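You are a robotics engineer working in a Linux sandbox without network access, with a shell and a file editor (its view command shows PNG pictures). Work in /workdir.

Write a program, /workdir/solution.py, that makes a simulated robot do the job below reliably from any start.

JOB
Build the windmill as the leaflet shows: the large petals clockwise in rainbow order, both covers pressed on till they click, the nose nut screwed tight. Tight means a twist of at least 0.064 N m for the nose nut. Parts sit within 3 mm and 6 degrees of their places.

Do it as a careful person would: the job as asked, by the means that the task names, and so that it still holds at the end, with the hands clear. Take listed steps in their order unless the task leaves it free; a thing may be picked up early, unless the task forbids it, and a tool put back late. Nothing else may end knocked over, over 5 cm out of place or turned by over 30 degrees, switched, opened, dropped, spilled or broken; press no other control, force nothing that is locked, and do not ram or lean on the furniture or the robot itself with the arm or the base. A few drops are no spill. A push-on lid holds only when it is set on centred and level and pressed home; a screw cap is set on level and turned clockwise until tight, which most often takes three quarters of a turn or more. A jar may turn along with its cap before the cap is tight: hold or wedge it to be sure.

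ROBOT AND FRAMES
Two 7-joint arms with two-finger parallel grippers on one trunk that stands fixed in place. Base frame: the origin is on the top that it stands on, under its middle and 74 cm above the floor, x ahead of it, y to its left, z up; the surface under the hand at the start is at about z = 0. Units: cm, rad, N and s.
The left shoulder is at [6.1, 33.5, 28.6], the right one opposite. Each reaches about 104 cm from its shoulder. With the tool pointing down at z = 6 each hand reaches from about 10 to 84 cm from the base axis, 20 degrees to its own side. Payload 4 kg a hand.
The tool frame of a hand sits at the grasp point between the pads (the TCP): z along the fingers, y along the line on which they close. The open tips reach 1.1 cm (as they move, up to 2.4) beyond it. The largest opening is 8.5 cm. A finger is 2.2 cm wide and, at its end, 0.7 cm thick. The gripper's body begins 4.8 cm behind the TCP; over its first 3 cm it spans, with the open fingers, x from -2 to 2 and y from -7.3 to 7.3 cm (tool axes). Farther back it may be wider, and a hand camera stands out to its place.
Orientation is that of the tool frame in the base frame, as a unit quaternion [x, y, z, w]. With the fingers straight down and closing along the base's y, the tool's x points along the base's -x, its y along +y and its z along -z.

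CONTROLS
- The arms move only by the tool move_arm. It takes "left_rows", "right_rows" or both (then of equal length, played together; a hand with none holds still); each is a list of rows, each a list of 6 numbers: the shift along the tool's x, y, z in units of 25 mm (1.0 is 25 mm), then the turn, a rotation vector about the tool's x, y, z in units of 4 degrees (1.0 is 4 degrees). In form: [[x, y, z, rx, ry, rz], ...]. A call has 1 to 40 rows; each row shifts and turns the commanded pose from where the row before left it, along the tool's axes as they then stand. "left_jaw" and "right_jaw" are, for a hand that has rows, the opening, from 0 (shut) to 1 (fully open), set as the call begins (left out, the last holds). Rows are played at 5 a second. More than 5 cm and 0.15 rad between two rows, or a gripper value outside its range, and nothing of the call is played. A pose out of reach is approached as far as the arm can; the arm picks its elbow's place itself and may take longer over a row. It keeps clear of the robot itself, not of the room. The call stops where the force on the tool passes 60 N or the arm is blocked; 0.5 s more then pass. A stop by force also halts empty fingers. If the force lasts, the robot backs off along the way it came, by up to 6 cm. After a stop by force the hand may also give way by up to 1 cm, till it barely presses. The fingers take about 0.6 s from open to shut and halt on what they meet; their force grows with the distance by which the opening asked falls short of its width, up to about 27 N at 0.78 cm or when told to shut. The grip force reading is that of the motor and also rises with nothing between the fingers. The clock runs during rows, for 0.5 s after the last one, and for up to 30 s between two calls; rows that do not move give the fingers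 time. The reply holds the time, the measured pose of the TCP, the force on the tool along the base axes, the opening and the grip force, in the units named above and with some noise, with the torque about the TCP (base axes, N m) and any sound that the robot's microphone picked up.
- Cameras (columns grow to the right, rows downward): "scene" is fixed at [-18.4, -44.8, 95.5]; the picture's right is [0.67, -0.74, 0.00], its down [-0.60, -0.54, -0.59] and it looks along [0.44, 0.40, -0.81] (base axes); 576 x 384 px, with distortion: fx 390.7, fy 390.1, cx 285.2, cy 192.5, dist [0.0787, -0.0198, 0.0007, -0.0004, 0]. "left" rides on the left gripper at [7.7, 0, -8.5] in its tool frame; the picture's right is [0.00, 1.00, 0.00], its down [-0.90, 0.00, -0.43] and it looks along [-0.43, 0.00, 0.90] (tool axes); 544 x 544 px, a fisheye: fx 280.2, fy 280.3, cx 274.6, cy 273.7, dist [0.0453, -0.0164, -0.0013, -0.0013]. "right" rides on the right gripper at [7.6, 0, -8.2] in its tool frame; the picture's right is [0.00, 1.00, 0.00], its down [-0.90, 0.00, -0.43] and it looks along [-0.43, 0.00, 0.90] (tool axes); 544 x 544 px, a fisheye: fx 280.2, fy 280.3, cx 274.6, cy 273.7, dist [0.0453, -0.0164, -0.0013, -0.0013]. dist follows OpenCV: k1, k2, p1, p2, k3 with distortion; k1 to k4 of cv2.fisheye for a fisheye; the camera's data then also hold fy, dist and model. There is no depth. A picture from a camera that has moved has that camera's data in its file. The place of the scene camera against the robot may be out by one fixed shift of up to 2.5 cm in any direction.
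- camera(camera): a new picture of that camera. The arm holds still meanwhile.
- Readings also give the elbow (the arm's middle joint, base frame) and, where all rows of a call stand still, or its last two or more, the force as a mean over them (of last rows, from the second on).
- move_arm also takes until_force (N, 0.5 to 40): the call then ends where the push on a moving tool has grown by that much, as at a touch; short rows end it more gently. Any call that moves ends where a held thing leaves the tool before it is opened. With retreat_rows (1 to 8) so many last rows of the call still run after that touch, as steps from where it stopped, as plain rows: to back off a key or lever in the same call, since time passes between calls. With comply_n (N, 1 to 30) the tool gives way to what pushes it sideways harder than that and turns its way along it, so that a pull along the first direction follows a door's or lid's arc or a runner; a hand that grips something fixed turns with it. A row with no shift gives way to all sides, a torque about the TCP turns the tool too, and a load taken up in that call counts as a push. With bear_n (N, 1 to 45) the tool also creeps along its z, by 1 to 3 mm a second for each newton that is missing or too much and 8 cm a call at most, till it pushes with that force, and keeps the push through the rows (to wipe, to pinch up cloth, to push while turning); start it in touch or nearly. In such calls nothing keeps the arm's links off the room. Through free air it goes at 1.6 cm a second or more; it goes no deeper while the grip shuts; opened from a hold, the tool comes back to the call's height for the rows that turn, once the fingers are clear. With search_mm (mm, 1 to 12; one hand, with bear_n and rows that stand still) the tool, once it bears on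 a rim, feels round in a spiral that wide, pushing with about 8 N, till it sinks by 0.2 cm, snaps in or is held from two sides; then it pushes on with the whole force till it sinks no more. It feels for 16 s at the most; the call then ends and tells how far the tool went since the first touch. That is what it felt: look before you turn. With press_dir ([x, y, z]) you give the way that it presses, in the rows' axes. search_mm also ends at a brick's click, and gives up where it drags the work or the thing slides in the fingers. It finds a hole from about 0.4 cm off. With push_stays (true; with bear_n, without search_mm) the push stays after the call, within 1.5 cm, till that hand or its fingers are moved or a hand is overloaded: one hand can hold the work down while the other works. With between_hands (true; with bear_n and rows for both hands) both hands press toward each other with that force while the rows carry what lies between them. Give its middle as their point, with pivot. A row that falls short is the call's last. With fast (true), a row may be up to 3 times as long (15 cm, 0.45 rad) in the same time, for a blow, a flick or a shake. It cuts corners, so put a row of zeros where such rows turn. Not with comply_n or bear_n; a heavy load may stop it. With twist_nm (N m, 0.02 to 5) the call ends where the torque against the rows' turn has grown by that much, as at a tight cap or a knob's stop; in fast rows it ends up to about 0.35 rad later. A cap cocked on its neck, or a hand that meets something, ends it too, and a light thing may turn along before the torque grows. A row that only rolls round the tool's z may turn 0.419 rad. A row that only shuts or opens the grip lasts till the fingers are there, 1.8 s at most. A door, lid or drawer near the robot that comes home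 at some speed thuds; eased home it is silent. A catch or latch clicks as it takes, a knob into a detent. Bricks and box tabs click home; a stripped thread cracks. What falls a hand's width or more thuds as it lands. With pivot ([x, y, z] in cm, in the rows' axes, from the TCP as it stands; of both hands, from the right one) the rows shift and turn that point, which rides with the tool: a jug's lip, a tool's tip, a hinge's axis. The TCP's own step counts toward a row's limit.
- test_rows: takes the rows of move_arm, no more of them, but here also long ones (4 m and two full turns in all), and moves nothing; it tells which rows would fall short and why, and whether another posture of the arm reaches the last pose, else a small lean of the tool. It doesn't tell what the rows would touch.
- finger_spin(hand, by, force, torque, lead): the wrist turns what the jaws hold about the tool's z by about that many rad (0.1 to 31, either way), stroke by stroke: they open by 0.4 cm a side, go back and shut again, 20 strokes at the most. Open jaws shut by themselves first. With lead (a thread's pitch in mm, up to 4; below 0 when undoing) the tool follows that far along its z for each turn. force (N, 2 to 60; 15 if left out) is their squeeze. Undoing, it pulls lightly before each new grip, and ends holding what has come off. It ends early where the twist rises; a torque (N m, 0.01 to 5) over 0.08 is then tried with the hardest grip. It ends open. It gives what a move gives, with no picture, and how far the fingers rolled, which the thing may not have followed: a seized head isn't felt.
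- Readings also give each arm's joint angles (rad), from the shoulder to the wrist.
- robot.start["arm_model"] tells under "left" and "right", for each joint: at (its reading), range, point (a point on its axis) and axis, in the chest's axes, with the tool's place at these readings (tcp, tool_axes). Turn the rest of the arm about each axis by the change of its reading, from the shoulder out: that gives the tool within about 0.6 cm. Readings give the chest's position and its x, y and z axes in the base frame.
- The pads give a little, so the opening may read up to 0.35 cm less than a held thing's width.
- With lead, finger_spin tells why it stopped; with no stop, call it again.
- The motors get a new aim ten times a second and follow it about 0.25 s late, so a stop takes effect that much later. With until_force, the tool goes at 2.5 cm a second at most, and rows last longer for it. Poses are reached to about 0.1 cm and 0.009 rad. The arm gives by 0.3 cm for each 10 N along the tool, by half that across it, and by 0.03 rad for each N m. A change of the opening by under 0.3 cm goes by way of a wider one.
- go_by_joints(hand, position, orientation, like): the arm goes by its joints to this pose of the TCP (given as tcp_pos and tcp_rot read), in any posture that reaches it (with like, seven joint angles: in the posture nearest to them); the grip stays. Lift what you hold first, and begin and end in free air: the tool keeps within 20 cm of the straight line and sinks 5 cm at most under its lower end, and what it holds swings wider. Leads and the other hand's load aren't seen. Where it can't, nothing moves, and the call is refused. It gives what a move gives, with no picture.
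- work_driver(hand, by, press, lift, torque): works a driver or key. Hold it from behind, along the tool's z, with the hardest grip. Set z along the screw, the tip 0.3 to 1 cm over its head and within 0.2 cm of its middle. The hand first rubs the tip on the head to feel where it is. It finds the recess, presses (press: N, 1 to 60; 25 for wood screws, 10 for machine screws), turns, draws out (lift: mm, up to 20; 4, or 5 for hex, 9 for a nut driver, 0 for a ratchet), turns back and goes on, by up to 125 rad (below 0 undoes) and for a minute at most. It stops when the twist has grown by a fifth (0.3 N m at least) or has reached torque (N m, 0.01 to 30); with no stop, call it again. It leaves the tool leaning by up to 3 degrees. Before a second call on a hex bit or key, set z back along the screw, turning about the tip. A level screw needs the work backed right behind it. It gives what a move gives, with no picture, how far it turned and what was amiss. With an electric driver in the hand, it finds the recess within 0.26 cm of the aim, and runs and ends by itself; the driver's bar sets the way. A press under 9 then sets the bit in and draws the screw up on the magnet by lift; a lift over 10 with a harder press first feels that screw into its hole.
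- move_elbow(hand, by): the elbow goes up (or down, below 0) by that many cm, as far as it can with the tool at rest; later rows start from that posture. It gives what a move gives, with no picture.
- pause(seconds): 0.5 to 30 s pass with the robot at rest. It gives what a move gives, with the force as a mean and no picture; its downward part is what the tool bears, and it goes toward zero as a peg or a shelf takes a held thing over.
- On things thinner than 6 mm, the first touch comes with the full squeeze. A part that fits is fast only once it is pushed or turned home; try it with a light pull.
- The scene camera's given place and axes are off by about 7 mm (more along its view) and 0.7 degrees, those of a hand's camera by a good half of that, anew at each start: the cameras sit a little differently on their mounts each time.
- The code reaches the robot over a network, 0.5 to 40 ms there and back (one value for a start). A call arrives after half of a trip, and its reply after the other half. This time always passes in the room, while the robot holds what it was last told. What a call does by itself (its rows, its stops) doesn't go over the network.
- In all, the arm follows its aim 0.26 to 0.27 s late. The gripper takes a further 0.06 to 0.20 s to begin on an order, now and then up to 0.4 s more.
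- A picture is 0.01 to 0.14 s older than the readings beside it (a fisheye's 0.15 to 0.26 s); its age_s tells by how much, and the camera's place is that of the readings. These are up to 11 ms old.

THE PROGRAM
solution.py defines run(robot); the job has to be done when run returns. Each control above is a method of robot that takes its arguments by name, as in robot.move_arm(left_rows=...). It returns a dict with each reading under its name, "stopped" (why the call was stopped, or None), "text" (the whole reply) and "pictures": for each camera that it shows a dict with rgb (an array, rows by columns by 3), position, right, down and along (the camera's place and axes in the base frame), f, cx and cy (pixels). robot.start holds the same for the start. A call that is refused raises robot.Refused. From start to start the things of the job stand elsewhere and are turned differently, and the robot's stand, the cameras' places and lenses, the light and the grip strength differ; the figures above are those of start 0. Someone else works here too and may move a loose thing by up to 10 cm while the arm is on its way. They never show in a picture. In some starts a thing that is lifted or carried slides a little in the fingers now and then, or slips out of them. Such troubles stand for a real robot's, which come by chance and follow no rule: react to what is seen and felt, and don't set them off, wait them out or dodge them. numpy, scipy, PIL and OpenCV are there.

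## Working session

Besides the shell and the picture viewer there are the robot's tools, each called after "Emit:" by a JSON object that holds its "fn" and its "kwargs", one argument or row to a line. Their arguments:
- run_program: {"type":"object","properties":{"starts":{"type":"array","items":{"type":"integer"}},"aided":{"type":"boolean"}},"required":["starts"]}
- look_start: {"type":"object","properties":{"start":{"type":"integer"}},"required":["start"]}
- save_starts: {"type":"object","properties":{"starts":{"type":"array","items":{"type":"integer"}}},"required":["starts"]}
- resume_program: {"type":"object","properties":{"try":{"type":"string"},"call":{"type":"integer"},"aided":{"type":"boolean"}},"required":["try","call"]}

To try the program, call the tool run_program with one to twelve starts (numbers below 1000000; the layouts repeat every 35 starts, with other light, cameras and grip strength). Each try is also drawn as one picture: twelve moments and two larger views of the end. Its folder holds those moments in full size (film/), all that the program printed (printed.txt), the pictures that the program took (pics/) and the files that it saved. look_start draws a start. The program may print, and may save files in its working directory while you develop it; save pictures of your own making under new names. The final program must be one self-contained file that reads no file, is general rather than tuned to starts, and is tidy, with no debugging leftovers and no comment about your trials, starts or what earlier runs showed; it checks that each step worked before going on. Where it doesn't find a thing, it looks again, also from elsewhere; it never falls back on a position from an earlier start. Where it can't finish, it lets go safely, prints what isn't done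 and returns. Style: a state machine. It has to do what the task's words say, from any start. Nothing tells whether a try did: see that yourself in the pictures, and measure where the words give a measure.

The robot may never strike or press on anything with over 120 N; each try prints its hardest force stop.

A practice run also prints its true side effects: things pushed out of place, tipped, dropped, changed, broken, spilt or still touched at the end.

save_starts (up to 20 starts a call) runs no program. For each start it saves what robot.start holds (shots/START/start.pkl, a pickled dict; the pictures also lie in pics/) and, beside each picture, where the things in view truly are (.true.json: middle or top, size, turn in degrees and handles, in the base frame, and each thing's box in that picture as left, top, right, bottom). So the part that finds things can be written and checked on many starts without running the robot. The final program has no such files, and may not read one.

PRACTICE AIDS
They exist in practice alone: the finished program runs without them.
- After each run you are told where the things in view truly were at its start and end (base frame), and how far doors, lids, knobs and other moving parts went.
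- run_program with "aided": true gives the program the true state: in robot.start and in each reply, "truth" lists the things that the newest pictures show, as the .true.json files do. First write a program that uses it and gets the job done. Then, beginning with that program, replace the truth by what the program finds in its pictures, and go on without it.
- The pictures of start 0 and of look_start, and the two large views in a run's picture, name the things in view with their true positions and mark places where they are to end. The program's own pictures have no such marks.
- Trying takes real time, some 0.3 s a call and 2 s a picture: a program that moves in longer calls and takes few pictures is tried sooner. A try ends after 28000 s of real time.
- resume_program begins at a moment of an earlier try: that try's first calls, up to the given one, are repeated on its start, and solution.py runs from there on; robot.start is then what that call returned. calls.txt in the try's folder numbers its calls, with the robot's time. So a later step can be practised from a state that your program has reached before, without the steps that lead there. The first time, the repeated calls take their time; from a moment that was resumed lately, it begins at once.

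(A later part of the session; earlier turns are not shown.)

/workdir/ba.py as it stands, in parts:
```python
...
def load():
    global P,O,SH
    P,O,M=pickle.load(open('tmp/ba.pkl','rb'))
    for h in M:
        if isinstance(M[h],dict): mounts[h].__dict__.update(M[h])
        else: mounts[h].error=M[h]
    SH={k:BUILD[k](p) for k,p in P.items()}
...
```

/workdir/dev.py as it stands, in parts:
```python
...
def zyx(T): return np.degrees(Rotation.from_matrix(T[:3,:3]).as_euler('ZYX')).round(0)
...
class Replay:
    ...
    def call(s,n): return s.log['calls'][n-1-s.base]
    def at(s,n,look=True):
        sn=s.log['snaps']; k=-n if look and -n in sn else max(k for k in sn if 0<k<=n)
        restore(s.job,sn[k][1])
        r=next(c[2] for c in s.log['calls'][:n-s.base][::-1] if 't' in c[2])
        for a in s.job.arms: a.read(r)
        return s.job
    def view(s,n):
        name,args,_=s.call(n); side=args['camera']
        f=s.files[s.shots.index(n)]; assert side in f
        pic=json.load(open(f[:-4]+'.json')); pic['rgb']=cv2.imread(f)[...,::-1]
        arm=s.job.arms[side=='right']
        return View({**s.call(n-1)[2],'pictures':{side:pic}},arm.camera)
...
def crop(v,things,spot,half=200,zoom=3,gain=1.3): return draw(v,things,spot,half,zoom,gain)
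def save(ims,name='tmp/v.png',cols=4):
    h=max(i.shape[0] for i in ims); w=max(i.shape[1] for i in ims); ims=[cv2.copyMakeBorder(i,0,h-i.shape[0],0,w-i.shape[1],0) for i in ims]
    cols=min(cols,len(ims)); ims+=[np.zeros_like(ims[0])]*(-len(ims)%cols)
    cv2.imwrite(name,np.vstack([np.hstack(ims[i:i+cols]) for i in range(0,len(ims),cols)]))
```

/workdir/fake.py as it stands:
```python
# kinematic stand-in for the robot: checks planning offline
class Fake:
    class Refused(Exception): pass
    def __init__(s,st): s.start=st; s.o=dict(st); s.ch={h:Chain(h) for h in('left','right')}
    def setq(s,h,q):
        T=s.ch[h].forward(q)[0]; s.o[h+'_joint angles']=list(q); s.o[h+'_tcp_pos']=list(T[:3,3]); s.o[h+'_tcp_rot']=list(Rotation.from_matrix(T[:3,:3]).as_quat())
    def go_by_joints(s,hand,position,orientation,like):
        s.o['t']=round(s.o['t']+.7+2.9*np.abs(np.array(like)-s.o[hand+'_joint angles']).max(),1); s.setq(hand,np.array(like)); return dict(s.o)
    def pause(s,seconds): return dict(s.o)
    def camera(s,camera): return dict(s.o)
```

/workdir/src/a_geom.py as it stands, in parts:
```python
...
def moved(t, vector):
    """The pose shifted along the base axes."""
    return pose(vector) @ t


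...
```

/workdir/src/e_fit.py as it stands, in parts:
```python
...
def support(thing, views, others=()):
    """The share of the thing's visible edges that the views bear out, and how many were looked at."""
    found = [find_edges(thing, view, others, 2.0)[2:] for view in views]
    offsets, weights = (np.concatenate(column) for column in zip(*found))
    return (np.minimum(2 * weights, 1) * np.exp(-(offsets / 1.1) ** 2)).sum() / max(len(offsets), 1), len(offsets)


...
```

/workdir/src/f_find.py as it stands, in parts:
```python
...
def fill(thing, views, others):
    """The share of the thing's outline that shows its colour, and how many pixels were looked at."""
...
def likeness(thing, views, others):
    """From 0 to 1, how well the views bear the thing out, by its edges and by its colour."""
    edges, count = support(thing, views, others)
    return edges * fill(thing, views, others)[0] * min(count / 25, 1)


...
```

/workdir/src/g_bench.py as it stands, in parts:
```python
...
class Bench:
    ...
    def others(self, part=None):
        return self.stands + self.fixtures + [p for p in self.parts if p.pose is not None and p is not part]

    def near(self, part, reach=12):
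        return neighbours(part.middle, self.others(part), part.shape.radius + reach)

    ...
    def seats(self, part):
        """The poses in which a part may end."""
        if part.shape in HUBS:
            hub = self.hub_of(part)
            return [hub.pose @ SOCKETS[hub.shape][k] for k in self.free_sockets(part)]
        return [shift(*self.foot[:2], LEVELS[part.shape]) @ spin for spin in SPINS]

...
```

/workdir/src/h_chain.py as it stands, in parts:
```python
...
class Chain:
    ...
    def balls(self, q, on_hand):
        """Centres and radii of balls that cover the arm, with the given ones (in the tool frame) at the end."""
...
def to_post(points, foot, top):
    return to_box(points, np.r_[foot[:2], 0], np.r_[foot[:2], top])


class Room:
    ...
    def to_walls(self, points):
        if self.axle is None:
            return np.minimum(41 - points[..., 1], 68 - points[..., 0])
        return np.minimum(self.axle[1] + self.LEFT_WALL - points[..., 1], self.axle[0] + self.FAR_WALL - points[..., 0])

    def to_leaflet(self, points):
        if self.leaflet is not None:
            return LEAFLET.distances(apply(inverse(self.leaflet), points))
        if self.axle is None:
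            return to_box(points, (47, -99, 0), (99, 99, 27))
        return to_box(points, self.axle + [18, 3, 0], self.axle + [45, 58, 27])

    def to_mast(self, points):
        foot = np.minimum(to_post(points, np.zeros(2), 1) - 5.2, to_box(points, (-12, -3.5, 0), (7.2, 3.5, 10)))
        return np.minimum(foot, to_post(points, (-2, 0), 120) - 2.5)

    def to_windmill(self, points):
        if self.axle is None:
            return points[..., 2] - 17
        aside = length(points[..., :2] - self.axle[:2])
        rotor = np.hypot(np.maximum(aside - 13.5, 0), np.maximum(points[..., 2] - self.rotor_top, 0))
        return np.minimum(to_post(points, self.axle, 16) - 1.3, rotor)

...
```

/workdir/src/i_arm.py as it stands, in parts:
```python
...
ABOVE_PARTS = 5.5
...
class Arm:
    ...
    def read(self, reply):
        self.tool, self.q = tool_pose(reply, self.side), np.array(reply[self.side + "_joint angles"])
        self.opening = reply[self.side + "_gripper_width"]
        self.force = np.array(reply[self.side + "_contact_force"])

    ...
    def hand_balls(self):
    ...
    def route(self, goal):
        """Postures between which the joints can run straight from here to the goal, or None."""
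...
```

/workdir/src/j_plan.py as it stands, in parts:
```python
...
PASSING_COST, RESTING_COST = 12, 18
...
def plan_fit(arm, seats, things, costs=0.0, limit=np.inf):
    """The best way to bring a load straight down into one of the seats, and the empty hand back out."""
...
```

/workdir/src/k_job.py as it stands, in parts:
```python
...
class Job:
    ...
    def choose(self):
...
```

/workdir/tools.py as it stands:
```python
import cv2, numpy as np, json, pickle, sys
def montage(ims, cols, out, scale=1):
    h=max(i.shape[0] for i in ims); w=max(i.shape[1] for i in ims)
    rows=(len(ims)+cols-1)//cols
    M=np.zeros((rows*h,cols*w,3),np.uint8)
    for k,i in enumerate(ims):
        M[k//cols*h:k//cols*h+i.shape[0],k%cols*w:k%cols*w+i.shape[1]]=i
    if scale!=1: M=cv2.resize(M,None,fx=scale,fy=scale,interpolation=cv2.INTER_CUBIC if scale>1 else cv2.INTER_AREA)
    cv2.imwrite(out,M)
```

```bash
cd /workdir && ls runs && cat > tmp/h.py <<'E'
import pickle,re,sys
for run in ('011_start16','013_start16'):
    L=pickle.load(open(f'runs/{run}/log.pkl','rb'))
    for k,c in enumerate(L['calls']):
        t=c[2]['text']
        if 'heard' in t or 'sound' in t or any('sound' in str(x) or 'heard' in str(x) for x in c[2]):
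            print(run,k+1+L['base'],c[0],{a:(b if not a.endswith('rows') else len(b)) for a,b in c[1].items()},[l for l in t.split('\n') if 'heard' in l],{a:b for a,b in c[2].items() if 'heard' in a or 'sound' in a})
E
python3 tmp/h.py; grep -n -i "cover\|press\|down\|ease\|spin" runs/013_start16/notes.txt | cut -c1-230 | head -120
```

```text
003_start1
004_start1
005_start0
006_start0
007_start0
007_start17
007_start3
007_start9
008_start0
008_start1
008_start12
008_start16
008_start3
008_start9
009_start1
009_start16
009_start4
010_start1
010_start16
010_start4
010_start8
011_start16
012_start1
012_start4
012_start8
013_start16
011_start16 439 move_arm {'right_rows': 7, 'until_force': 4} ['heard: snap'] {'heard': 'snap'}
011_start16 634 move_arm {'right_rows': 19, 'until_force': 30} ['heard: snap'] {'heard': 'snap'}
013_start16 404 move_arm {'right_rows': 6, 'until_force': 4} ['heard: snap'] {'heard': 'snap'}
013_start16 653 move_arm {'right_rows': 6, 'until_force': 4} ['heard: snap'] {'heard': 'snap'}
2:[388 700] truth [('hub cover', 8.8, -23.0, 0)]
5:[393 711] truth [('hub cover', 17.0, 7.0, 1)]
9:[404 726] down STOP6 [ 0.034 0.025 0.089 -0.005 0.004 0.006] [ 0.3 -0.6 1.3] ["STOP6"]
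10:[405 728] press 0 None [ 0.057 0.011 0.08 -0.004 0.003 0.006] [-0.7 0.2 3.6] [0.0, 0.03, 0.0] 2.36 []
11:[406 729] press 1 None [ 0.04 -0.044 0.071 -0.002 0.002 0.008] [-0.9 -1.8 7.3] [-0.04, 0.08, 0.03] 2.36 []
12:[407 731] press 2 None [ 0.107 -0.089 0.06 -0.004 0.003 0.008] [-1.4 -1.5 10.3] [-0.05, 0.06, 0.0] 2.36 []
13:[408 732] press 3 None [ 0.139 -0.094 0.02 -0.005 -0.001 0.007] [-0.8 -2. 12. ] [0.0, 0.04, -0.02] 2.36 []
14:[409 734] press 4 None [ 0.102 -0.072 -0.08 -0.008 -0.002 0.006] [ 0. -0.6 13.5] [-0.01, 0.06, -0.07] 2.36 []
15:[410 736] press 5 None [ 0.095 -0.106 -0.179 -0.003 0. 0.007] [-1.9 -3. 14.6] [-0.08, 0.14, -0.03] 2.36 []
16:[411 737] press 6 None [ 0.123 -0.112 -0.19 -0.004 0.001 0.007] [-1.2 -4.1 17.7] [-0.13, 0.15, -0.01] 2.36 []
17:[412 738] press 7 None [ 0.125 -0.107 -0.199 -0.006 -0.003 0.007] [-0.5 -3. 20.3] [-0.13, 0.13, -0.01] 2.36 []
18:[413 740] press 8 None [ 0.128 -0.111 -0.209 -0.004 -0.004 0.009] [-3.2 -4.2 23.6] [-0.13, 0.18, 0.0] 2.36 []
19:[414 742] press 9 None [ 0.148 -0.111 -0.219 -0.004 -0.004 0.009] [-3.1 -4.8 26.3] [-0.15, 0.22, 0.02] 2.36 []
20:[415 743] press 10 None [ 0.16 -0.105 -0.228 -0.003 -0.005 0.01 ] [-3.8 -5.2 30.3] [-0.18, 0.25, 0.02] 2.36 []
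21:[416 745] press 11 None [ 0.16 -0.105 -0.218 -0.003 -0.005 0.01 ] [-4.1 -7.6 33.3] [-0.23, 0.27, -0.01] 2.36 []
22:[417 746] press 12 None [ 0.178 -0.101 -0.229 -0.004 -0.004 0.009] [-3.8 -8.7 36.6] [-0.31, 0.3, 0.04] 2.36 []
23:[418 748] press 13 None [ 0.17 -0.105 -0.228 -0.003 -0.005 0.01 ] [-5.2 -8.6 38.3] [-0.36, 0.28, 0.02] 2.36 []
24:[419 749] ease [ 0.17 -0.105 -0.228 -0.003 -0.005 0.01 ] [-3.9 -7.6 35.2]
25:[420 750] ease [ 0.182 -0.108 -0.229 -0.004 -0.002 0.009] [-5.2 -7.7 32.9]
26:[421 751] ease [ 0.172 -0.108 -0.219 -0.004 -0.002 0.009] [-4.2 -6.8 29.4]
27:[422 752] ease [ 0.158 -0.111 -0.219 -0.004 -0.004 0.009] [-4.3 -4.2 26. ]
28:[423 753] ease [ 0.134 -0.113 -0.218 -0.005 -0.006 0.01 ] [-3.3 -3.2 23.3]
29:[424 754] ease [ 0.114 -0.113 -0.218 -0.005 -0.006 0.01 ] [-2.9 -1.8 19.7]
30:[425 755] ease [ 0.114 -0.113 -0.228 -0.005 -0.006 0.01 ] [-2.4 -2. 18.1]
31:[426 756] ease [ 0.118 -0.121 -0.219 -0.004 -0.004 0.009] [-1.6 -1.4 13.9]
32:[427 758] ease [ 0.098 -0.121 -0.219 -0.004 -0.004 0.009] [-2.9 -0.8 10.2]
33:[428 759] ease [ 0.075 -0.126 -0.209 -0.006 -0.003 0.008] [-1.9 0.1 7.5]
34:[429 760] ease [ 0.039 -0.104 -0.19 -0.005 -0.001 0.009] [-1. 1.4 4.2]
35:[430 761] ease [-0.087 -0.132 -0.19 -0.004 0.001 0.007] [-2.4 1.8 1.9]
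36:[434 765] truth [('hub cover', 8.3, 11.0, 0)]
39:[438 771] truth [('hub cover', 8.3, 11.0, 0)]
40:[441 775] truth [('hub cover', 8.3, 11.0, 0)]
45:[447 782] truth [('small hub', 10.1, -136.0, 0), ('hub cover', 8.3, 11.0, 0)]
48:[452 789] truth [('small hub', 18.3, -150.0, 1), ('hub cover', 8.3, 11.0, 0)]
52:[460 800] down STOP6 [ 0.005 -0.102 0.011 -0.007 0.001 -0.001] [ 0.1 -0.5 0.9] []
53:[464 805] truth [('small hub', 11.1, -151.0, 0), ('hub cover', 8.3, 10.0, 0)]
56:[472 822] truth [('small hub', 11.1, -151.0, 0), ('hub cover', 8.3, 10.0, 0)]
57:[475 826] truth [('small hub', 11.1, -151.0, 0), ('hub cover', 8.3, 10.0, 0)]
63:[482 833] truth [('small hub', 11.1, -151.0, 0), ('hub cover', 8.3, 10.0, 0)]
66:[492 867] truth [('small hub', 11.1, -151.0, 0), ('hub cover', 8.3, 10.0, 0)]
67:[494 868] truth [('small hub', 11.1, -151.0, 0), ('hub cover', 8.3, 10.0, 0)]
72:[506 886] truth [('small hub', 11.1, -151.0, 0), ('hub cover', 8.3, 10.0, 0)]
75:[511 897] truth [('small hub', 11.1, -151.0, 0), ('hub cover', 8.3, 10.0, 0)]
79:[517 905] down STOP11 [-0.025 0.035 0.135 0.007 0.004 -0.002] [ 0.6 -0.2 1.1] []
80:[521 909] truth [('small hub', 11.1, -151.0, 0), ('hub cover', 8.3, 10.0, 0)]
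83:[528 930] truth [('small hub', 11.1, -151.0, 0), ('hub cover', 8.3, 10.0, 0)]
84:[531 934] truth [('small hub', 11.1, -151.0, 0), ('hub cover', 8.3, 10.0, 0)]
90:[539 943] truth [('small hub', 11.1, -151.0, 0), ('hub cover', 8.3, 10.0, 0)]
94:[547 970] truth [('small hub', 11.1, -151.0, 0), ('hub cover', 8.3, 10.0, 0)]
95:[549 972] truth [('small hub', 11.1, -151.0, 0), ('hub cover', 8.3, 10.0, 0)]
100:[559 986] truth [('small hub', 11.1, -151.0, 0), ('hub cover', 8.3, 10.0, 0)]
103:[564 998] truth [('small hub', 11.1, -151.0, 0), ('hub cover', 8.3, 10.0, 0)]
107:[568 1005] down STOP11 [-0.022 -0.005 0.18 -0. 0.004 0.002] [ 0.3 -0.1 1. ] []
108:[572 1009] truth [('small hub', 11.1, -150.0, 0), ('hub cover', 8.3, 11.0, 0)]
111:[577 1018] truth [('small hub', 11.1, -150.0, 0), ('hub cover', 8.3, 11.0, 0)]
112:[580 1022] truth [('small hub', 11.1, -150.0, 0), ('hub cover', 8.3, 11.0, 0)]
118:[589 1030] truth [('small hub', 11.1, -150.0, 0), ('hub cover', 8.3, 11.0, 0)]
121:[597 1059] truth [('small hub', 11.1, -150.0, 0), ('hub cover', 8.3, 11.0, 0)]
122:[599 1060] truth [('small hub', 11.1, -150.0, 0), ('hub cover', 8.3, 11.0, 0)]
127:[610 1075] truth [('small hub', 11.1, -150.0, 0), ('hub cover', 8.3, 11.0, 0)]
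130:[614 1087] truth [('small hub', 11.1, -150.0, 0), ('hub cover', 8.3, 11.0, 0)]
134:[620 1095] down STOP11 [ 0.055 -0.035 0.063 -0.003 -0. -0.003] [-0.1 -0.6 -0.2] []
135:[624 1099] truth [('small hub', 11.1, -150.0, 0), ('hub cover', 8.3, 11.0, 0)]
137:[624 1099] CHOOSE small cover  right cost 1.7 w 2.36 dir [ 0.21 -0. 0.98]
138:[631 1116] truth [('small hub', 11.1, -150.0, 0), ('hub cover', 8.3, 11.0, 0)]
139:[634 1120] truth [('small hub', 11.1, -150.0, 0), ('hub cover', 8.3, 11.0, 0)]
144:[640 1126] truth [('small hub', 11.1, -150.0, 0), ('hub cover', 8.3, 11.0, 0), ('hub cover', 8.9, 179.0, 0)]
147:[644 1134] truth [('small hub', 11.1, -150.0, 0), ('hub cover', 8.3, 11.0, 0), ('hub cover', 17.0, -151.0, 1)]
151:[653 1144] down STOP6 [ 0.026 0.056 0.12 -0.004 -0.002 -0. ] [ 0.9 -0.3 1.6] ["STOP6"]
152:[654 1146] press 0 None [-0.057 0.025 0.091 -0.002 -0.005 -0.001] [ 0.1 -0.9 3.4] [0.02, 0.0, 0.03] 2.31 []
153:[655 1148] press 1 None [ 0.045 -0.004 0.081 -0.002 -0.002 -0.001] [ 0.1 -0.9 6.5] [-0.05, 0.07, -0.03] 2.31 []
154:[656 1149] press 2 None [ 0.037 0.019 0.061 -0. -0.004 -0.001] [-0.9 -0.6 9.3] [-0.03, 0.0, -0.05] 2.29 []
155:[657 1150] press 3 None [ 0.079 -0.019 0.001 -0.002 -0.005 -0.001] [-0.6 -1. 10.6] [-0.06, 0.07, 0.01] 2.2 []
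156:[658 1152] press 4 None [ 0.118 0.028 0.001 -0.002 -0.005 -0.001] [-1. -2. 13.7] [-0.15, 0.06, -0.02] 2.25 []
157:[659 1154] press 5 None [ 0.135 0.032 -0.009 0.001 -0.008 0.001] [-0.6 -1.7 16.7] [-0.09, 0.05, -0.04] 2.25 []
158:[660 1155] press 6 None [ 0.149 0.116 -0.019 0.001 -0.008 0.001] [-0.4 -2.8 19.2] [-0.13, 0.1, 0.01] 2.25 []
159:[661 1157] press 7 None [ 0.179 0.155 -0.099 -0. -0.01 0.001] [-1.4 -3.4 20.9] [-0.1, 0.11, -0.02] 2.25 []
160:[662 1158] press 8 None [ 0.2 0.144 -0.109 0.001 -0.008 0.001] [-2.5 -2.1 23.4] [-0.2, 0.08, 0.01] 2.25 []
161:[663 1160] press 9 None [ 0.185 0.123 -0.119 0.001 -0.011 0.001] [-2.5 -2.6 26. ] [-0.24, 0.09, 0.03] 2.19 []
162:[664 1161] press 10 None [ 0.19 0.132 -0.129 0.001 -0.011 0.001] [-2.3 -3.2 28.7] [-0.24, 0.12, -0.01] 2.19 []
163:[665 1163] press 11 None [ 0.224 0.17 -0.139 0.001 -0.011 0.003] [-3.8 -5. 33.3] [-0.42, 0.18, 0.0] 2.22 []
164:[666 1164] press 12 None [ 0.251 0.177 -0.119 0.001 -0.011 0.003] [-4.8 -6.8 34.7] [-0.44, 0.15, 0.01] 2.22 []
165:[667 1166] press 13 None [ 0.251 0.165 -0.13 -0. -0.013 0.003] [-3.9 -6.5 38.6] [-0.47, 0.14, 0.0] 2.22 []
166:[668 1167] ease [ 0.241 0.147 -0.13 -0. -0.013 0.003] [-4.7 -5.7 36. ]
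167:[669 1168] ease [ 0.226 0.134 -0.129 0.001 -0.011 0.003] [-3.2 -4.6 33.3]
168:[670 1169] ease [ 0.195 0.136 -0.139 0.003 -0.013 0.003] [-2.6 -4. 29.5]
169:[671 1170] ease [ 0.199 0.127 -0.139 0.001 -0.011 0.003] [-3.2 -4.7 26.3]
170:[672 1171] ease [ 0.198 0.113 -0.139 0.004 -0.011 0.003] [-3.5 -1.9 23.9]
171:[673 1172] ease [ 0.181 0.065 -0.119 0.004 -0.011 0.003] [-3.2 -3. 21.9]
172:[674 1174] ease [ 0.168 0.052 -0.119 0.001 -0.011 0.001] [-1.1 -2.1 17.7]
173:[675 1175] ease [ 0.153 0.026 -0.119 0.001 -0.011 0.001] [-1.1 -0.8 15. ]
174:[676 1176] ease [ 0.157 0.017 -0.109 -0. -0.01 0.001] [-1.6 -1.2 12.4]
175:[677 1177] ease [ 0.148 0.013 -0.109 0.001 -0.008 0.001] [-1.2 -0.7 10.5]
176:[678 1178] ease [ 0.152 0.008 -0.109 -0. -0.01 0.001] [-0.2 -0.2 6.9]
177:[679 1179] ease [ 0.049 -0.076 -0.099 -0. -0.007 0.002] [0.1 0.7 3.3]
178:[680 1180] ease [-0.045 -0.092 -0.079 -0.003 -0.004 0.002] [0.1 0.9 0.5]
179:[684 1184] truth [('small hub', 11.1, -142.0, 0), ('hub cover', 8.3, 13.0, 0), ('hub cover', 13.4, -142.0, 0)]
182:[691 1197] truth [('small hub', 11.1, -142.0, 0), ('hub cover', 8.3, 13.0, 0), ('hub cover', 13.4, -142.0, 0)]
183:[694 1201] truth [('small hub', 11.1, -142.0, 0), ('hub cover', 8.3, 13.0, 0), ('hub cover', 13.4, -142.0, 0)]
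188:[703 1209] truth [('small hub', 11.1, -142.0, 0), ('hub cover', 8.3, 13.0, 0), ('hub cover', 13.4, -142.0, 0), ('nose nut', 7.9, 104.0, 0)]
191:[708 1216] truth [('small hub', 11.1, -142.0, 0), ('hub cover', 8.3, 13.0, 0), ('hub cover', 13.4, -142.0, 0), ('nose nut', 17.1, 147.0, 2)]
194:[713 1238] down STOP9 [0.039 0.002 0.825 0.002 0.006 0. ] [-0.7 0.5 1. ] []
195:[714 1240] down STOP3 [ 0.041 -0.004 0.825 -0. 0.004 0. ] [-0.9 0.3 -0.4] []
196:[715 1241] down STOP3 [ 0.034 0.003 0.825 -0. 0.004 0. ] [0.9 0.6 1.2] []
197:[716 1280] spin None [-0.002 0.102 16.84 ] [-0.008 -0.013 -1. ] [0.9 0.7 1.1] 3.9 ['fingers rolled: 9.006', 'strokes: 4']
198:[718 1281] truth [('small hub', 11.1, -142.0, 0), ('hub cover', 8.3, 12.0, 0), ('hub cover', 13.4, -143.0, 0), ('nose nut', 15.5, 36.0, 0)]
199:[719 1317] spin None [-0.032 0.102 16.73 ] [-0.019 -0.015 -1. ] [-0.3 -0.3 0.4] 3.9 ['fingers rolled: 9.006', 'strokes: 4']
200:[721 1318] truth [('small hub', 11.1, -142.0, 0), ('hub cover', 8.3, 12.0, 0), ('hub cover', 13.4, -143.0, 0), ('nose nut', 15.4, -120.0, 0)]
201:[722 1354] spin None [ 0.158 0.152 16.66 ] [-0.012 -0.009 -1. ] [-0.1 -0.1 0.4] 3.99 ['fingers rolled: 9.006', 'strokes: 4']
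202:[724 1355] truth [('small hub', 11.1, -142.0, 0), ('hub cover', 8.3, 12.0, 0), ('hub cover', 13.4, -143.0, 0), ('nose nut', 15.3, 83.0, 0)]
203:[725 1400] spin None [ 0.228 0.172 16.69 ] [-0.018 -0.002 -1. ] [-0.5 0. 0.6] 3.99 ['fingers rolled: 9.006', 'strokes: 4']
204:[727 1400] truth [('small hub', 11.1, -143.0, 0), ('hub cover', 8.3, 12.0, 0), ('hub cover', 13.4, -143.0, 0), ('nose nut', 15.2, -69.0, 0)]
205:[728 1412] ! finger_spin the twist at the wrist rose to the torque asked for ['fingers rolled: 0.035', 'strokes: 2', 'stopped: the twist at the wrist rose to the torque asked for']
206:[728 1412] spin the twist at the wrist rose to the torque asked for [ 0.088 0.212 16.72 ] [-0.02 -0.004 -1. ] [ 1.4 0.9 -0.3] 3.93 ['fingers rolled: 0.035', 'strokes: 2', 'stopped: the twist at the wrist rose to the torque ask
207:[730 1413] truth [('small hub', 11.1, -142.0, 0), ('hub cover', 8.3, 12.0, 0), ('hub cover', 13.4, -142.0, 0), ('nose nut', 15.2, -81.0, 0)]
208:[734 1417] truth [('small hub', 11.1, -142.0, 0), ('hub cover', 8.3, 12.0, 0), ('hub cover', 13.4, -142.0, 0), ('nose nut', 15.2, -81.0, 0)]
```

```bash
cd /workdir && awk -F'[][ ]' '$2>=386 && $2<=445' runs/011_start16/notes.txt | cut -c1-220; echo; awk -F'[][ ]' '$2>=620 && $2<=640' runs/011_start16/notes.txt | cut -c1-220; cat > tmp/h.py <<'E'
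import pickle,re,sys
L=pickle.load(open(f'runs/011_start16/log.pkl','rb'))
for k in list(range(399,408))+[438,439]:
    c=L['calls'][k-1]; print(k,c[0],{a:(b if not a.endswith('rows') else len(b)) for a,b in c[1].items()}); print('   ',[l for l in c[2]['text'].split('\n') if not re.match('chest|head|.*elbow|.*joint',l) and (not l.startswith('left') )][:12])
E
python3 tmp/h.py
```

```text
[386 702] DECIDE
[388 703] hold 202 [0.82 0.83] [-0.046 -0.012 -0.003 -0.004 -0.013 0. ] [-0.062 -0.004 -0.034 -0.011 -0.018 -0.003]
[388 703] FIT
[393 713] hold 203 [0.82 0.83] [ 0.089 0.006 0.001 0.004 0.05 -0.001] [ 0.094 -0.018 0.014 0.015 0.051 -0.007]
[398 718] gate [0 0] None [-0.125 -0.034 7.208 0.007 0.004 -0.003] [-0.8 0.6 -0.2]
[401 721] gate [0 0] None [-0.055 0.044 6.259 0.003 -0.005 -0.003] [-0.8 0.3 -0.9]
[403 726] down STOP4 [ 0.051 -0.041 0.535 -0.006 0.002 0.001] [ 0.1 -0.6 1. ] []
[404 727] down STOP4 [ 0.06 -0.041 0.535 -0.005 0.003 -0.001] [-0.5 -0.4 0.8] []
[405 728] down STOP4 [ 0.064 -0.022 0.519 0.003 -0.002 0.007] [-0.2 -0.6 0.9] []
[406 732] press None [ 0.208 -0.021 0.302 0.01 -0.007 0.003] [-4.1 -6.2 23.4] []
[411 738] seated 0.94 [-0.018 0.043 0.158 -0.005 -0.007 0.005]
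[411 738] CHOOSE small hub  right cost 0.3 w 2.2 dir [-0. -0. 1.]
[418 747] pick 0.71 [ 0.009 0.023 -0. -0. -0. -0.003]
[421 751] at [ 0.02 0.034 -0.024 -0.006 0.003 0.001]
[422 752] shut 2.13 of 2.2 [-0.3 -0.7 0.2]
[423 754] DECIDE
[425 755] hold 418 [0.67 0.72] [-0.007 -0.014 -0.003 -0.007 -0.017 -0.01 ] [-0.014 -0.016 -0.155 -0.002 -0.002 -0.009]
[425 755] FIT
[430 763] hold 412 [0.64 0.67] [-0. -0.008 -0.003 -0.001 -0.001 -0.002] [-0.009 -0.008 -0.139 0.004 0.014 -0. ]
[432 766] gate [0 0] None [ 0.08 -0.072 5.702 -0.001 -0.005 0.006] [-0.4 -0.4 0.2]
[437 771] gate [0 0] None [-0.015 0.059 4.682 -0.003 0.007 -0.004] [ 0.1 -0.4 -0.4]
[439 775] down STOP7 [ 0.001 -0.044 0.062 0.003 -0.003 0.006] [-0.5 0.4 1. ] ["STOP7"]
[443 779] seated 0.78 [ 0.023 -0.058 -0.039 -0.012 -0.006 -0.001]
[443 779] CHOOSE small petal 1  left cost 13.8 w 0.2 dir [ 0.52 0.75 -0.41]

[620 1119] hold 166 [0.67 0.71] [-0.02 0.001 0.001 0.001 0.012 -0.001] [-0.004 -0.018 -0.136 0.017 0.071 -0.013]
[624 1123] gate [0 0] None [ 0.009 0.041 2.217 -0.001 0.002 -0.001] [-0.2 0.3 0.2]
[629 1128] gate [0 0] None [-0.05 -0.041 1.357 -0.001 0.002 -0.001] [ 0.6 0.5 -0.2]
[631 1130] down STOP4 [ 0.064 0.021 0.646 0.002 -0.007 -0. ] [-1.3 0.1 0.6] []
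[632 1131] down STOP4 [ 0.075 0.024 0.646 -0.002 0.001 -0.001] [0.4 0.3 1.4] []
[633 1132] down STOP4 [-0.003 0.069 0.606 -0.002 0.001 -0.001] [-0.3 -0.2 -0.5] []
[634 1137] press None [ 0.146 0.118 0.068 0.007 -0.003 0.002] [-3.4 -2.1 18. ] ['heard: snap']
[639 1142] seated 0.75 [ 0.012 0.034 0.344 0.029 -0.008 -0.013]
[639 1142] CHOOSE nose nut  left cost 1.9 w 2.6 dir [-0. -0. 1.]Traceback (most recent call last):
  File "/workdir/tmp/h.py", line 4, in <module>
    c=L['calls'][k-1]; print(k,c[0],{a:(b if not a.endswith('rows') else len(b)) for a,b in c[1].items()}); print('   ',[l for l in c[2]['text'].split('\n') if not re.match('chest|head|.*elbow|.*joint',l) and (not l.startswith('left') )][:12])
      ~~~~~~~~~~^^^^^
IndexError: list index out of range
```

```bash
cd /workdir && for s in 1 8 4; do echo == $s; grep -v "gate\|down\|hold\|seated\|DECIDE\|FIT\| at \|shut\|hub \[" runs/012_start$s/notes.txt | cut -c1-200 | tail -32; done
```

```text
== 1
[104 209] firmer 0.82 0.79 [ 0.067 -0.016 -0.155 -0.005 -0.015 -0. ]
[104 209] pick 0.79 [ 0.009 0.033 -0.006 -0. 0. -0.005]
[110 216] REST
[116 226] rest [ 0.092 -0.028 0.023 -0.003 -0.003 -0.003] [-1.3 -0.4 1.4]
[120 230] CHOOSE small petal 2 clearing left cost 4.0 w 0.2 dir [-0.54 0.74 -0.41]
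[130 265] firmer 0.50 0.44 [ 0.025 -0.103 0.02 0.007 -0.001 0.01 ]
[130 265] pick 0.44 [-0.012 0.017 -0.029 -0.002 -0.003 -0.005]
[136 271] REST
[141 280] rest [-0.09 0.041 0.012 -0.008 -0.005 -0.004] [-0.8 0.8 0.2]
[146 285] CHOOSE red petal  left cost 3.2 w 1.17 dir [ 0.21 -0. 0.98]
[154 303] firmer 0.88 0.86 [ 0.016 -0.002 0.011 0.006 -0.001 -0. ]
[154 303] pick 0.86 [-0.033 -0.017 0.039 -0.003 0. -0.001]
[177 333] CHOOSE orange petal  left cost 6.6 w 1.56 dir [-0. -0.74 0.67]
[184 345] firmer 0.91 0.89 [ 0.002 0.028 -0.056 0.004 -0.001 -0.002]
[184 345] pick 0.89 [ 0.036 0.002 -0.036 -0.001 -0.004 -0.003]
[208 386] CHOOSE yellow petal  left cost 4.8 w 1.17 dir [ 0.21 -0. 0.98]
[208 386] TROUBLE the left arm has no free way
[208 386] RECOVER
[210 392] CHOOSE yellow petal  left cost 4.9 w 1.17 dir [ 0.21 -0. 0.98]
[210 392] refused left [ 1.567 0.141 -0.239 1.197 0.916 1.702 -1.4 ] [ 2.134 0.425 -0.483 1.185 0.403 1.824 -0.924] go_by_joints was refused: it found no way there; nothing moved
[210 392] refused left [ 1.567 0.141 -0.239 1.197 0.916 1.702 -1.4 ] [ 1.85 0.283 -0.361 1.191 0.659 1.763 -1.162] go_by_joints was refused: it found no way there; nothing moved
[211 402] ! move_arm None ["left hand out of reach, approached as far as the arm can: row 13 (row 13: the arm would meet the robot's body; short by 1.3 cm and 0.035 rad)"]
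[218 425] firmer 0.83 0.79 [ 0.064 0.01 -0.224 0.007 0.017 0.001]
[218 425] pick 0.79 [ 0.032 0.006 0.003 -0.001 -0.006 -0.007]
[226 434] TROUBLE the left arm has no free way
[226 434] RECOVER
[229 438] TROUBLE the left arm has no free way
[229 438] RECOVER
[232 442] TROUBLE the left arm has no free way
[232 442] RECOVER
[232 442] stop
[232 442] real 579 cpu 101
== 8
[74 170] CHOOSE large hub  right cost 1.3 w 2.2 dir [ 0.41 -0. 0.91]
[84 191] TROUBLE something is no longer where it was
[84 191] RECOVER
[85 192] SEARCH
[94 214] CHOOSE large hub  right cost 1.3 w 2.2 dir [ 0.41 -0. 0.91]
[103 231] pick 0.76 [-0.003 -0.006 0. -0. -0. 0. ]
[129 269] CHOOSE yellow petal clearing right cost 6.1 w 1.56 dir [-0. -0.41 0.91]
[137 289] firmer 0.86 0.83 [-0.03 0.014 0.062 0.004 0.005 -0.001]
[137 289] pick 0.83 [ 0.002 -0.019 0.023 -0.001 -0. -0.001]
[143 296] REST
[149 305] rest [-0.006 -0.08 0.004 0.004 0.004 0.001] [-0.4 -0.1 0.4]
[153 309] CHOOSE small petal 1 clearing right cost 3.6 w 0.2 dir [ 0.52 0.75 -0.41]
[161 327] firmer 0.72 0.70 [-0.004 -0.051 0.03 0.003 0.001 0.003]
[161 327] pick 0.70 [-0.026 -0.004 0.009 -0.023 0.007 -0.011]
[167 334] REST
[168 337] refused right [1.391 0.658 0.141 1.234 0.25 1.243 2.061] [ 1.005 1.182 0.01 0.622 -0.685 1.415 0.465] go_by_joints was refused: it found no way there; nothing moved
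[174 348] rest [-0.001 0.103 -0.004 -0.001 -0.002 -0.001] [-0.6 0. -0.1]
[178 352] CHOOSE nose nut clearing left cost 2.7 w 2.6 dir [ 0.21 -0. 0.98]
[189 386] pick 0.60 [-0.018 -0.094 -0. -0. 0. -0.006]
[198 395] REST
[204 406] rest [0.003 0.101 0.041 0.002 0.003 0.001] [0.4 0.5 1. ]
[208 410] CHOOSE red petal  left cost 4.9 w 1.17 dir [-0. -0. 1.]
[209 414] TROUBLE the left arm has no free way
[209 414] RECOVER
[209 414] CHOOSE red petal  left cost 4.9 w 1.17 dir [-0. -0. 1.]
[209 414] TROUBLE the left arm has no free way
[209 414] RECOVER
[209 414] CHOOSE red petal  left cost 4.9 w 1.17 dir [-0. -0. 1.]
[209 414] TROUBLE the left arm has no free way
[209 414] RECOVER
[209 414] stop
[209 414] real 526 cpu 107
== 4
[435 746] pick 0.51 [ 0.053 0.037 0.054 0.011 -0.006 0.025]
[441 753] HAND_OVER
[480 822] CHOOSE small petal 2  right cost 13.1 w 1.2 dir [0. 0.99 0.1 ]
[489 846] firmer 0.90 0.87 [ 0.001 -0.131 -0.04 -0.01 -0. 0.008]
[489 846] pick 0.87 [ 0.016 -0.066 -0.027 0.016 -0.009 0.02 ]
[498 855] REST
[503 862] rest [-0.005 0.002 0.05 -0. -0.004 0.007] [0. 0.8 0.6]
[507 866] CHOOSE small petal 2  left cost 13.1 w 0.2 dir [ 0.09 0.87 -0.48]
[517 886] firmer 0.36 0.31 [-0.143 -0.107 0.038 0.011 0.009 0.005]
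[517 886] pick 0.31 [-0.072 0.017 0.152 0.014 -0.013 0.05 ]
[517 886] TROUBLE something is no longer where it was
[517 886] RECOVER
[518 887] SEARCH
[527 914] CHOOSE small petal 2  left cost 13.0 w 0.2 dir [ 0.09 0.87 -0.48]
[535 929] firmer 0.36 0.34 [-0.117 -0.087 0.046 0.008 0.021 -0.006]
[535 929] pick 0.34 [0.066 0.044 0.039 0.016 0.001 0.014]
[535 929] TROUBLE something is no longer where it was
[535 929] RECOVER
[536 931] SEARCH
[544 952] CHOOSE small petal 2  left cost 13.0 w 0.2 dir [ 0.09 0.87 -0.48]
[552 970] firmer 0.30 0.30 [-0.066 -0.034 0.02 0.003 0.039 -0.006]
[552 970] pick 0.30 [0.053 0.05 0.035 0.014 0.001 0.01 ]
[552 970] TROUBLE something is no longer where it was
[552 970] RECOVER
[553 972] SEARCH
[561 993] CHOOSE small petal 2  left cost 13.0 w 0.2 dir [ 0.09 0.87 -0.48]
[569 1008] firmer 0.31 0.34 [-0.039 -0.009 -0.006 -0.012 0.043 -0. ]
[569 1008] pick 0.34 [0.082 0.059 0.05 0.012 0.003 0.012]
[569 1008] TROUBLE something is no longer where it was
[569 1008] RECOVER
[569 1008] stop
[569 1008] real 1185 cpu 151
```

```bash
cd /workdir && cat > tmp/a.py <<'E'
exec(open('dev.py').read())
R=Replay('012_start4')
print([n for n in R.shots if 500<n<540])
ims=[]
for n in [n for n in R.shots if 505<n<536]:
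    job=R.at(n); v=R.view(n); p=job.bench.parts[11]
    if p.pose is None: p.pose=last
    last=p.pose
    print(n,p.name,p.middle,zyx(p.pose),'%.2f'%likeness(p,[v],job.bench.near(p)),support(p,[v],job.bench.near(p)),fill(p,[v],job.bench.near(p)))
    ims.append(crop(v,[p],p.middle,half=200,zoom=3,gain=1.1))
save(ims)
E
python3 tmp/a.py
```

```text
[501, 507, 514, 517, 524, 527, 532, 535]
507 small petal 2 [58.988 -4.003  1.386] [ -0. -13.  81.] 0.30 (np.float64(0.30722360509985364), 183) (np.float64(0.9735849056603774), np.int64(3180))
514 small petal 2 [58.988 -4.003  1.386] [ -0. -13.  81.] 0.28 (np.float64(0.30821553672074364), 168) (np.float64(0.8970588235294118), np.int64(476))
517 small petal 2 [58.988 -4.003  1.386] [ -0. -13.  81.] 0.06 (np.float64(0.09116253432919623), 97) (np.float64(0.6563876651982379), np.int64(454))
524 small petal 2 [58.988 -4.003  1.386] [ -0. -13.  81.] 0.25 (np.float64(0.2845049115264357), 205) (np.float64(0.8902077151335311), np.int64(674))
527 small petal 2 [58.988 -4.003  1.386] [ -0. -13.  81.] 0.47 (np.float64(0.4800504649092394), 211) (np.float64(0.968855788761002), np.int64(1477))
532 small petal 2 [58.881 -4.134  1.421] [  0. -14.  81.] 0.35 (np.float64(0.38569824020643767), 166) (np.float64(0.9100877192982456), np.int64(456))
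535 small petal 2 [58.881 -4.134  1.421] [  0. -14.  81.] 0.15 (np.float64(0.19226768095214755), 97) (np.float64(0.7968397291196389), np.int64(443))
```

View /workdir/tmp/v.png

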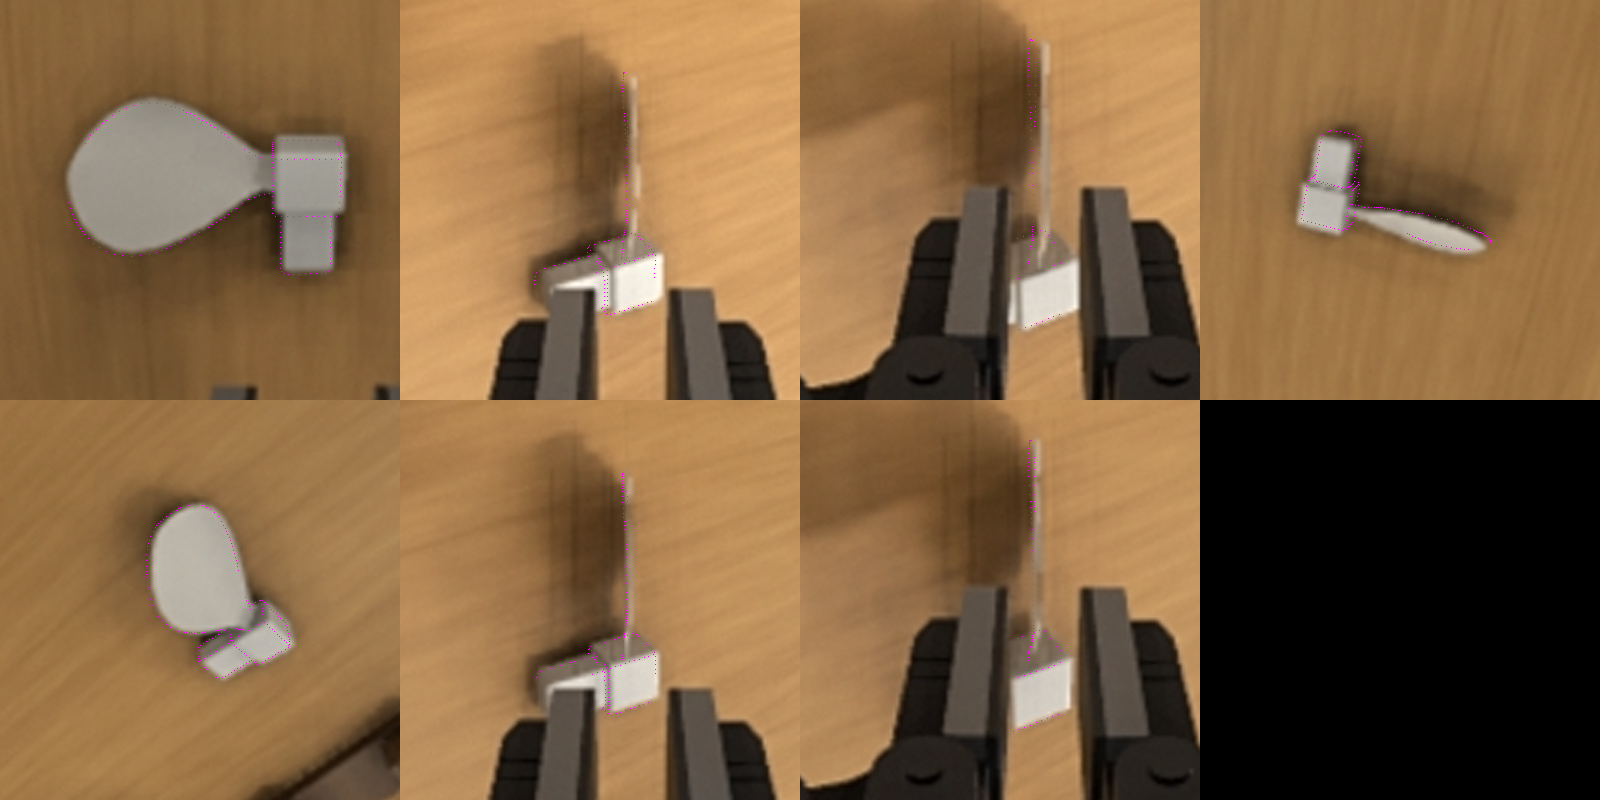

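```bash
cd /workdir && cat > tmp/a.py <<'E'
exec(open('dev.py').read())
def note(*a): print(*a)
def why(arm,q,hand):
    centres,radii=arm.chain.balls(q,hand); r=arm.room
    theirs,tr=arm.other.chain.balls(arm.other.q,arm.other.hand_balls())
    d=dict(walls=r.to_walls(centres),leaflet=r.to_leaflet(centres),mast=r.to_mast(centres),mill=r.to_windmill(centres),floor=centres[:,2]-ABOVE_PARTS,post=to_post(centres,arm.other.chain.shoulder,30)-6.5,other=(cdist(centres,theirs)-tr-1.5).min(1))
    return {k:(int((v-radii).argmin()),round(float((v-radii).min()),1)) for k,v in d.items() if (v-radii).min()<5}
R=Replay('012_start8'); job=R.at(209,False); b=job.bench
print([(a.side,a.q,a.tool[:3,3]) for a in job.arms], b.foot)
t=time.time(); job.choose(); print(time.time()-t)
arm=job.arm; arm.opening=arm.grip.opening; print(job.reach.q,job.reach.way[0][:3,3],job.reach.way[-1][:3,3],why(arm,job.reach.q,arm.hand_balls()),why(arm,arm.q,arm.hand_balls()))
for k in np.linspace(0,1,11): print(k.round(1),why(arm,arm.q+(job.reach.q-arm.q)*k,arm.hand_balls()))
t=time.time(); print(arm.route(job.reach.q),time.time()-t)
R=Replay('012_start1'); job=R.at(226,False); b=job.bench
print([(a.side,a.q,a.tool[:3,3]) for a in job.arms], b.foot)
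arm=job.arm
arm.look=lambda: None
job.reach = plan_fit(arm.alone, [moved(s, 0.25 * Z) for s in b.seats(job.part)], b.others(), limit=PASSING_COST + 3)
print(job.reach.q,why(arm,job.reach.q,arm.hand_balls()))
for k in np.linspace(0,1,11): print(k.round(1),why(arm,arm.q+(job.reach.q-arm.q)*k,arm.hand_balls()))
for n in range(219,233): print(n,R.call(n)[0],R.call(n)[2].get('left_tcp_pos'),R.call(n)[2].get('left_joint angles'),R.call(n)[2].get('right_joint angles'))
E
python3 tmp/a.py
```

```text
[('left', array([ 1.368,  1.051, -0.023,  0.822,  0.281,  1.168, -1.215]), array([ 26.61, -34.29,  10.38])), ('right', array([ 0.04 , -0.302,  0.017,  1.004,  0.021,  1.197,  0.51 ]), array([ 43.11, -32.9 ,  82.82]))] [33.969 -8.009  0.   ]
CHOOSE red petal  left cost 4.9 w 1.17 dir [-0. -0.  1.]
4.51922082901001
[ 2.664  1.025  1.21   1.973 -0.477  0.583  0.173] [ 14.019 -13.897   3.928] [  9.269 -12.296  10.163] {'mast': (10, 0.7), 'floor': (25, 1.0)} {'floor': (25, 1.8), 'post': (10, 3.5), 'other': (9, 4.7)}
0.0 {'floor': (25, 1.8), 'post': (10, 3.5), 'other': (9, 4.7)}
0.1 {'mast': (4, 3.0), 'floor': (25, -1.5), 'post': (10, -2.6), 'other': (9, -0.2)}
0.2 {'mast': (4, -1.3), 'floor': (25, -4.1), 'post': (10, -6.9), 'other': (9, -2.6)}
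0.3 {'mast': (4, -5.2), 'floor': (25, -5.9), 'post': (10, -7.0), 'other': (9, -2.0)}
0.4 {'mast': (4, -5.4), 'floor': (25, -6.9), 'post': (21, -6.9), 'other': (9, 0.3)}
0.5 {'mast': (4, -1.6), 'floor': (25, -7.1), 'post': (21, -5.4), 'other': (9, 3.1)}
0.6 {'mast': (5, 2.2), 'floor': (25, -6.6), 'post': (19, -3.0)}
0.7 {'mast': (6, 3.9), 'floor': (25, -5.4), 'post': (19, -1.3)}
0.8 {'mast': (7, 4.3), 'floor': (25, -3.7), 'post': (19, 1.0)}
0.9 {'mast': (8, 3.6), 'floor': (25, -1.5), 'post': (19, 3.5)}
1.0 {'mast': (10, 0.7), 'floor': (25, 1.0)}
None 0.9476175308227539
[('left', array([ 2.375,  0.857,  0.721,  1.747,  0.342,  0.761, -0.874]), array([  9.87, -16.37,  11.83])), ('right', array([ 0.056, -0.298,  0.012,  0.997,  0.049,  1.206,  2.218]), array([ 43.1 , -32.9 ,  82.79]))] [33.993 -8.029 -0.   ]
[ 1.14   0.493 -0.032  1.549  0.247  1.094 -1.594] {'mill': (47, 0.9)}
0.0 {'mast': (27, 3.3), 'floor': (32, 1.1), 'post': (19, 1.9)}
0.1 {'mast': (6, 1.5), 'floor': (31, 0.6), 'post': (19, 2.5)}
0.2 {'mast': (6, -2.0), 'mill': (47, 3.9), 'floor': (31, 0.4), 'post': (21, 2.8)}
0.3 {'mast': (6, -4.6), 'mill': (47, 2.0), 'floor': (31, 0.6), 'post': (21, 3.7)}
0.4 {'mast': (5, -5.2), 'mill': (47, 0.1), 'floor': (31, 1.1)}
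0.5 {'mast': (5, -2.2), 'mill': (47, -0.6), 'floor': (31, 2.0)}
0.6 {'mast': (5, 1.3), 'mill': (47, 0.4), 'floor': (31, 3.2)}
0.7 {'mast': (5, 4.7), 'mill': (35, 1.7), 'floor': (31, 4.8)}
0.8 {'mill': (35, 3.3)}
0.9 {'mill': (23, 2.4)}
1.0 {'mill': (47, 0.9)}
219 move_arm [8.83, -16.37, 5.05] [2.288, 0.96, 0.536, 1.738, 0.508, 0.716, -1.126] [0.056, -0.298, 0.012, 0.997, 0.049, 1.206, 2.218]
220 move_arm [9.95, -16.43, 3.85] [2.286, 0.984, 0.569, 1.759, 0.482, 0.649, -1.098] [0.056, -0.298, 0.014, 0.997, 0.049, 1.206, 2.218]
221 move_arm [9.86, -16.52, 3.97] [2.292, 0.988, 0.572, 1.754, 0.483, 0.658, -1.101] [0.056, -0.298, 0.012, 0.997, 0.049, 1.206, 2.218]
222 move_arm [9.91, -16.5, 3.9] [2.299, 0.993, 0.592, 1.752, 0.443, 0.651, -1.072] [0.056, -0.298, 0.014, 0.997, 0.049, 1.206, 2.218]
223 move_arm [9.91, -16.49, 3.9] [2.297, 0.993, 0.592, 1.752, 0.445, 0.651, -1.072] [0.056, -0.298, 0.012, 0.997, 0.049, 1.206, 2.218]
224 move_arm [9.88, -16.36, 11.87] [2.375, 0.855, 0.721, 1.747, 0.342, 0.761, -0.874] [0.056, -0.298, 0.014, 0.997, 0.049, 1.206, 2.218]
225 pause [9.87, -16.37, 11.83] [2.375, 0.857, 0.721, 1.747, 0.342, 0.761, -0.874] [0.056, -0.298, 0.012, 0.997, 0.049, 1.206, 2.218]
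226 camera None None None
227 move_arm [9.84, -16.42, 14.78] [2.482, 0.873, 0.925, 1.735, 0.14, 0.787, -0.653] [0.056, -0.298, 0.014, 0.997, 0.049, 1.206, 2.218]
228 pause [9.86, -16.41, 14.75] [2.482, 0.873, 0.925, 1.735, 0.14, 0.787, -0.653] [0.056, -0.298, 0.012, 0.997, 0.049, 1.206, 2.218]
229 camera None None None
230 move_arm [9.83, -16.38, 17.86] [2.571, 0.902, 1.122, 1.714, -0.042, 0.841, -0.445] [0.056, -0.298, 0.014, 0.997, 0.049, 1.206, 2.218]
231 pause [9.83, -16.39, 17.85] [2.571, 0.904, 1.122, 1.714, -0.042, 0.843, -0.445] [0.056, -0.298, 0.014, 0.997, 0.049, 1.206, 2.218]
232 camera None None None
```

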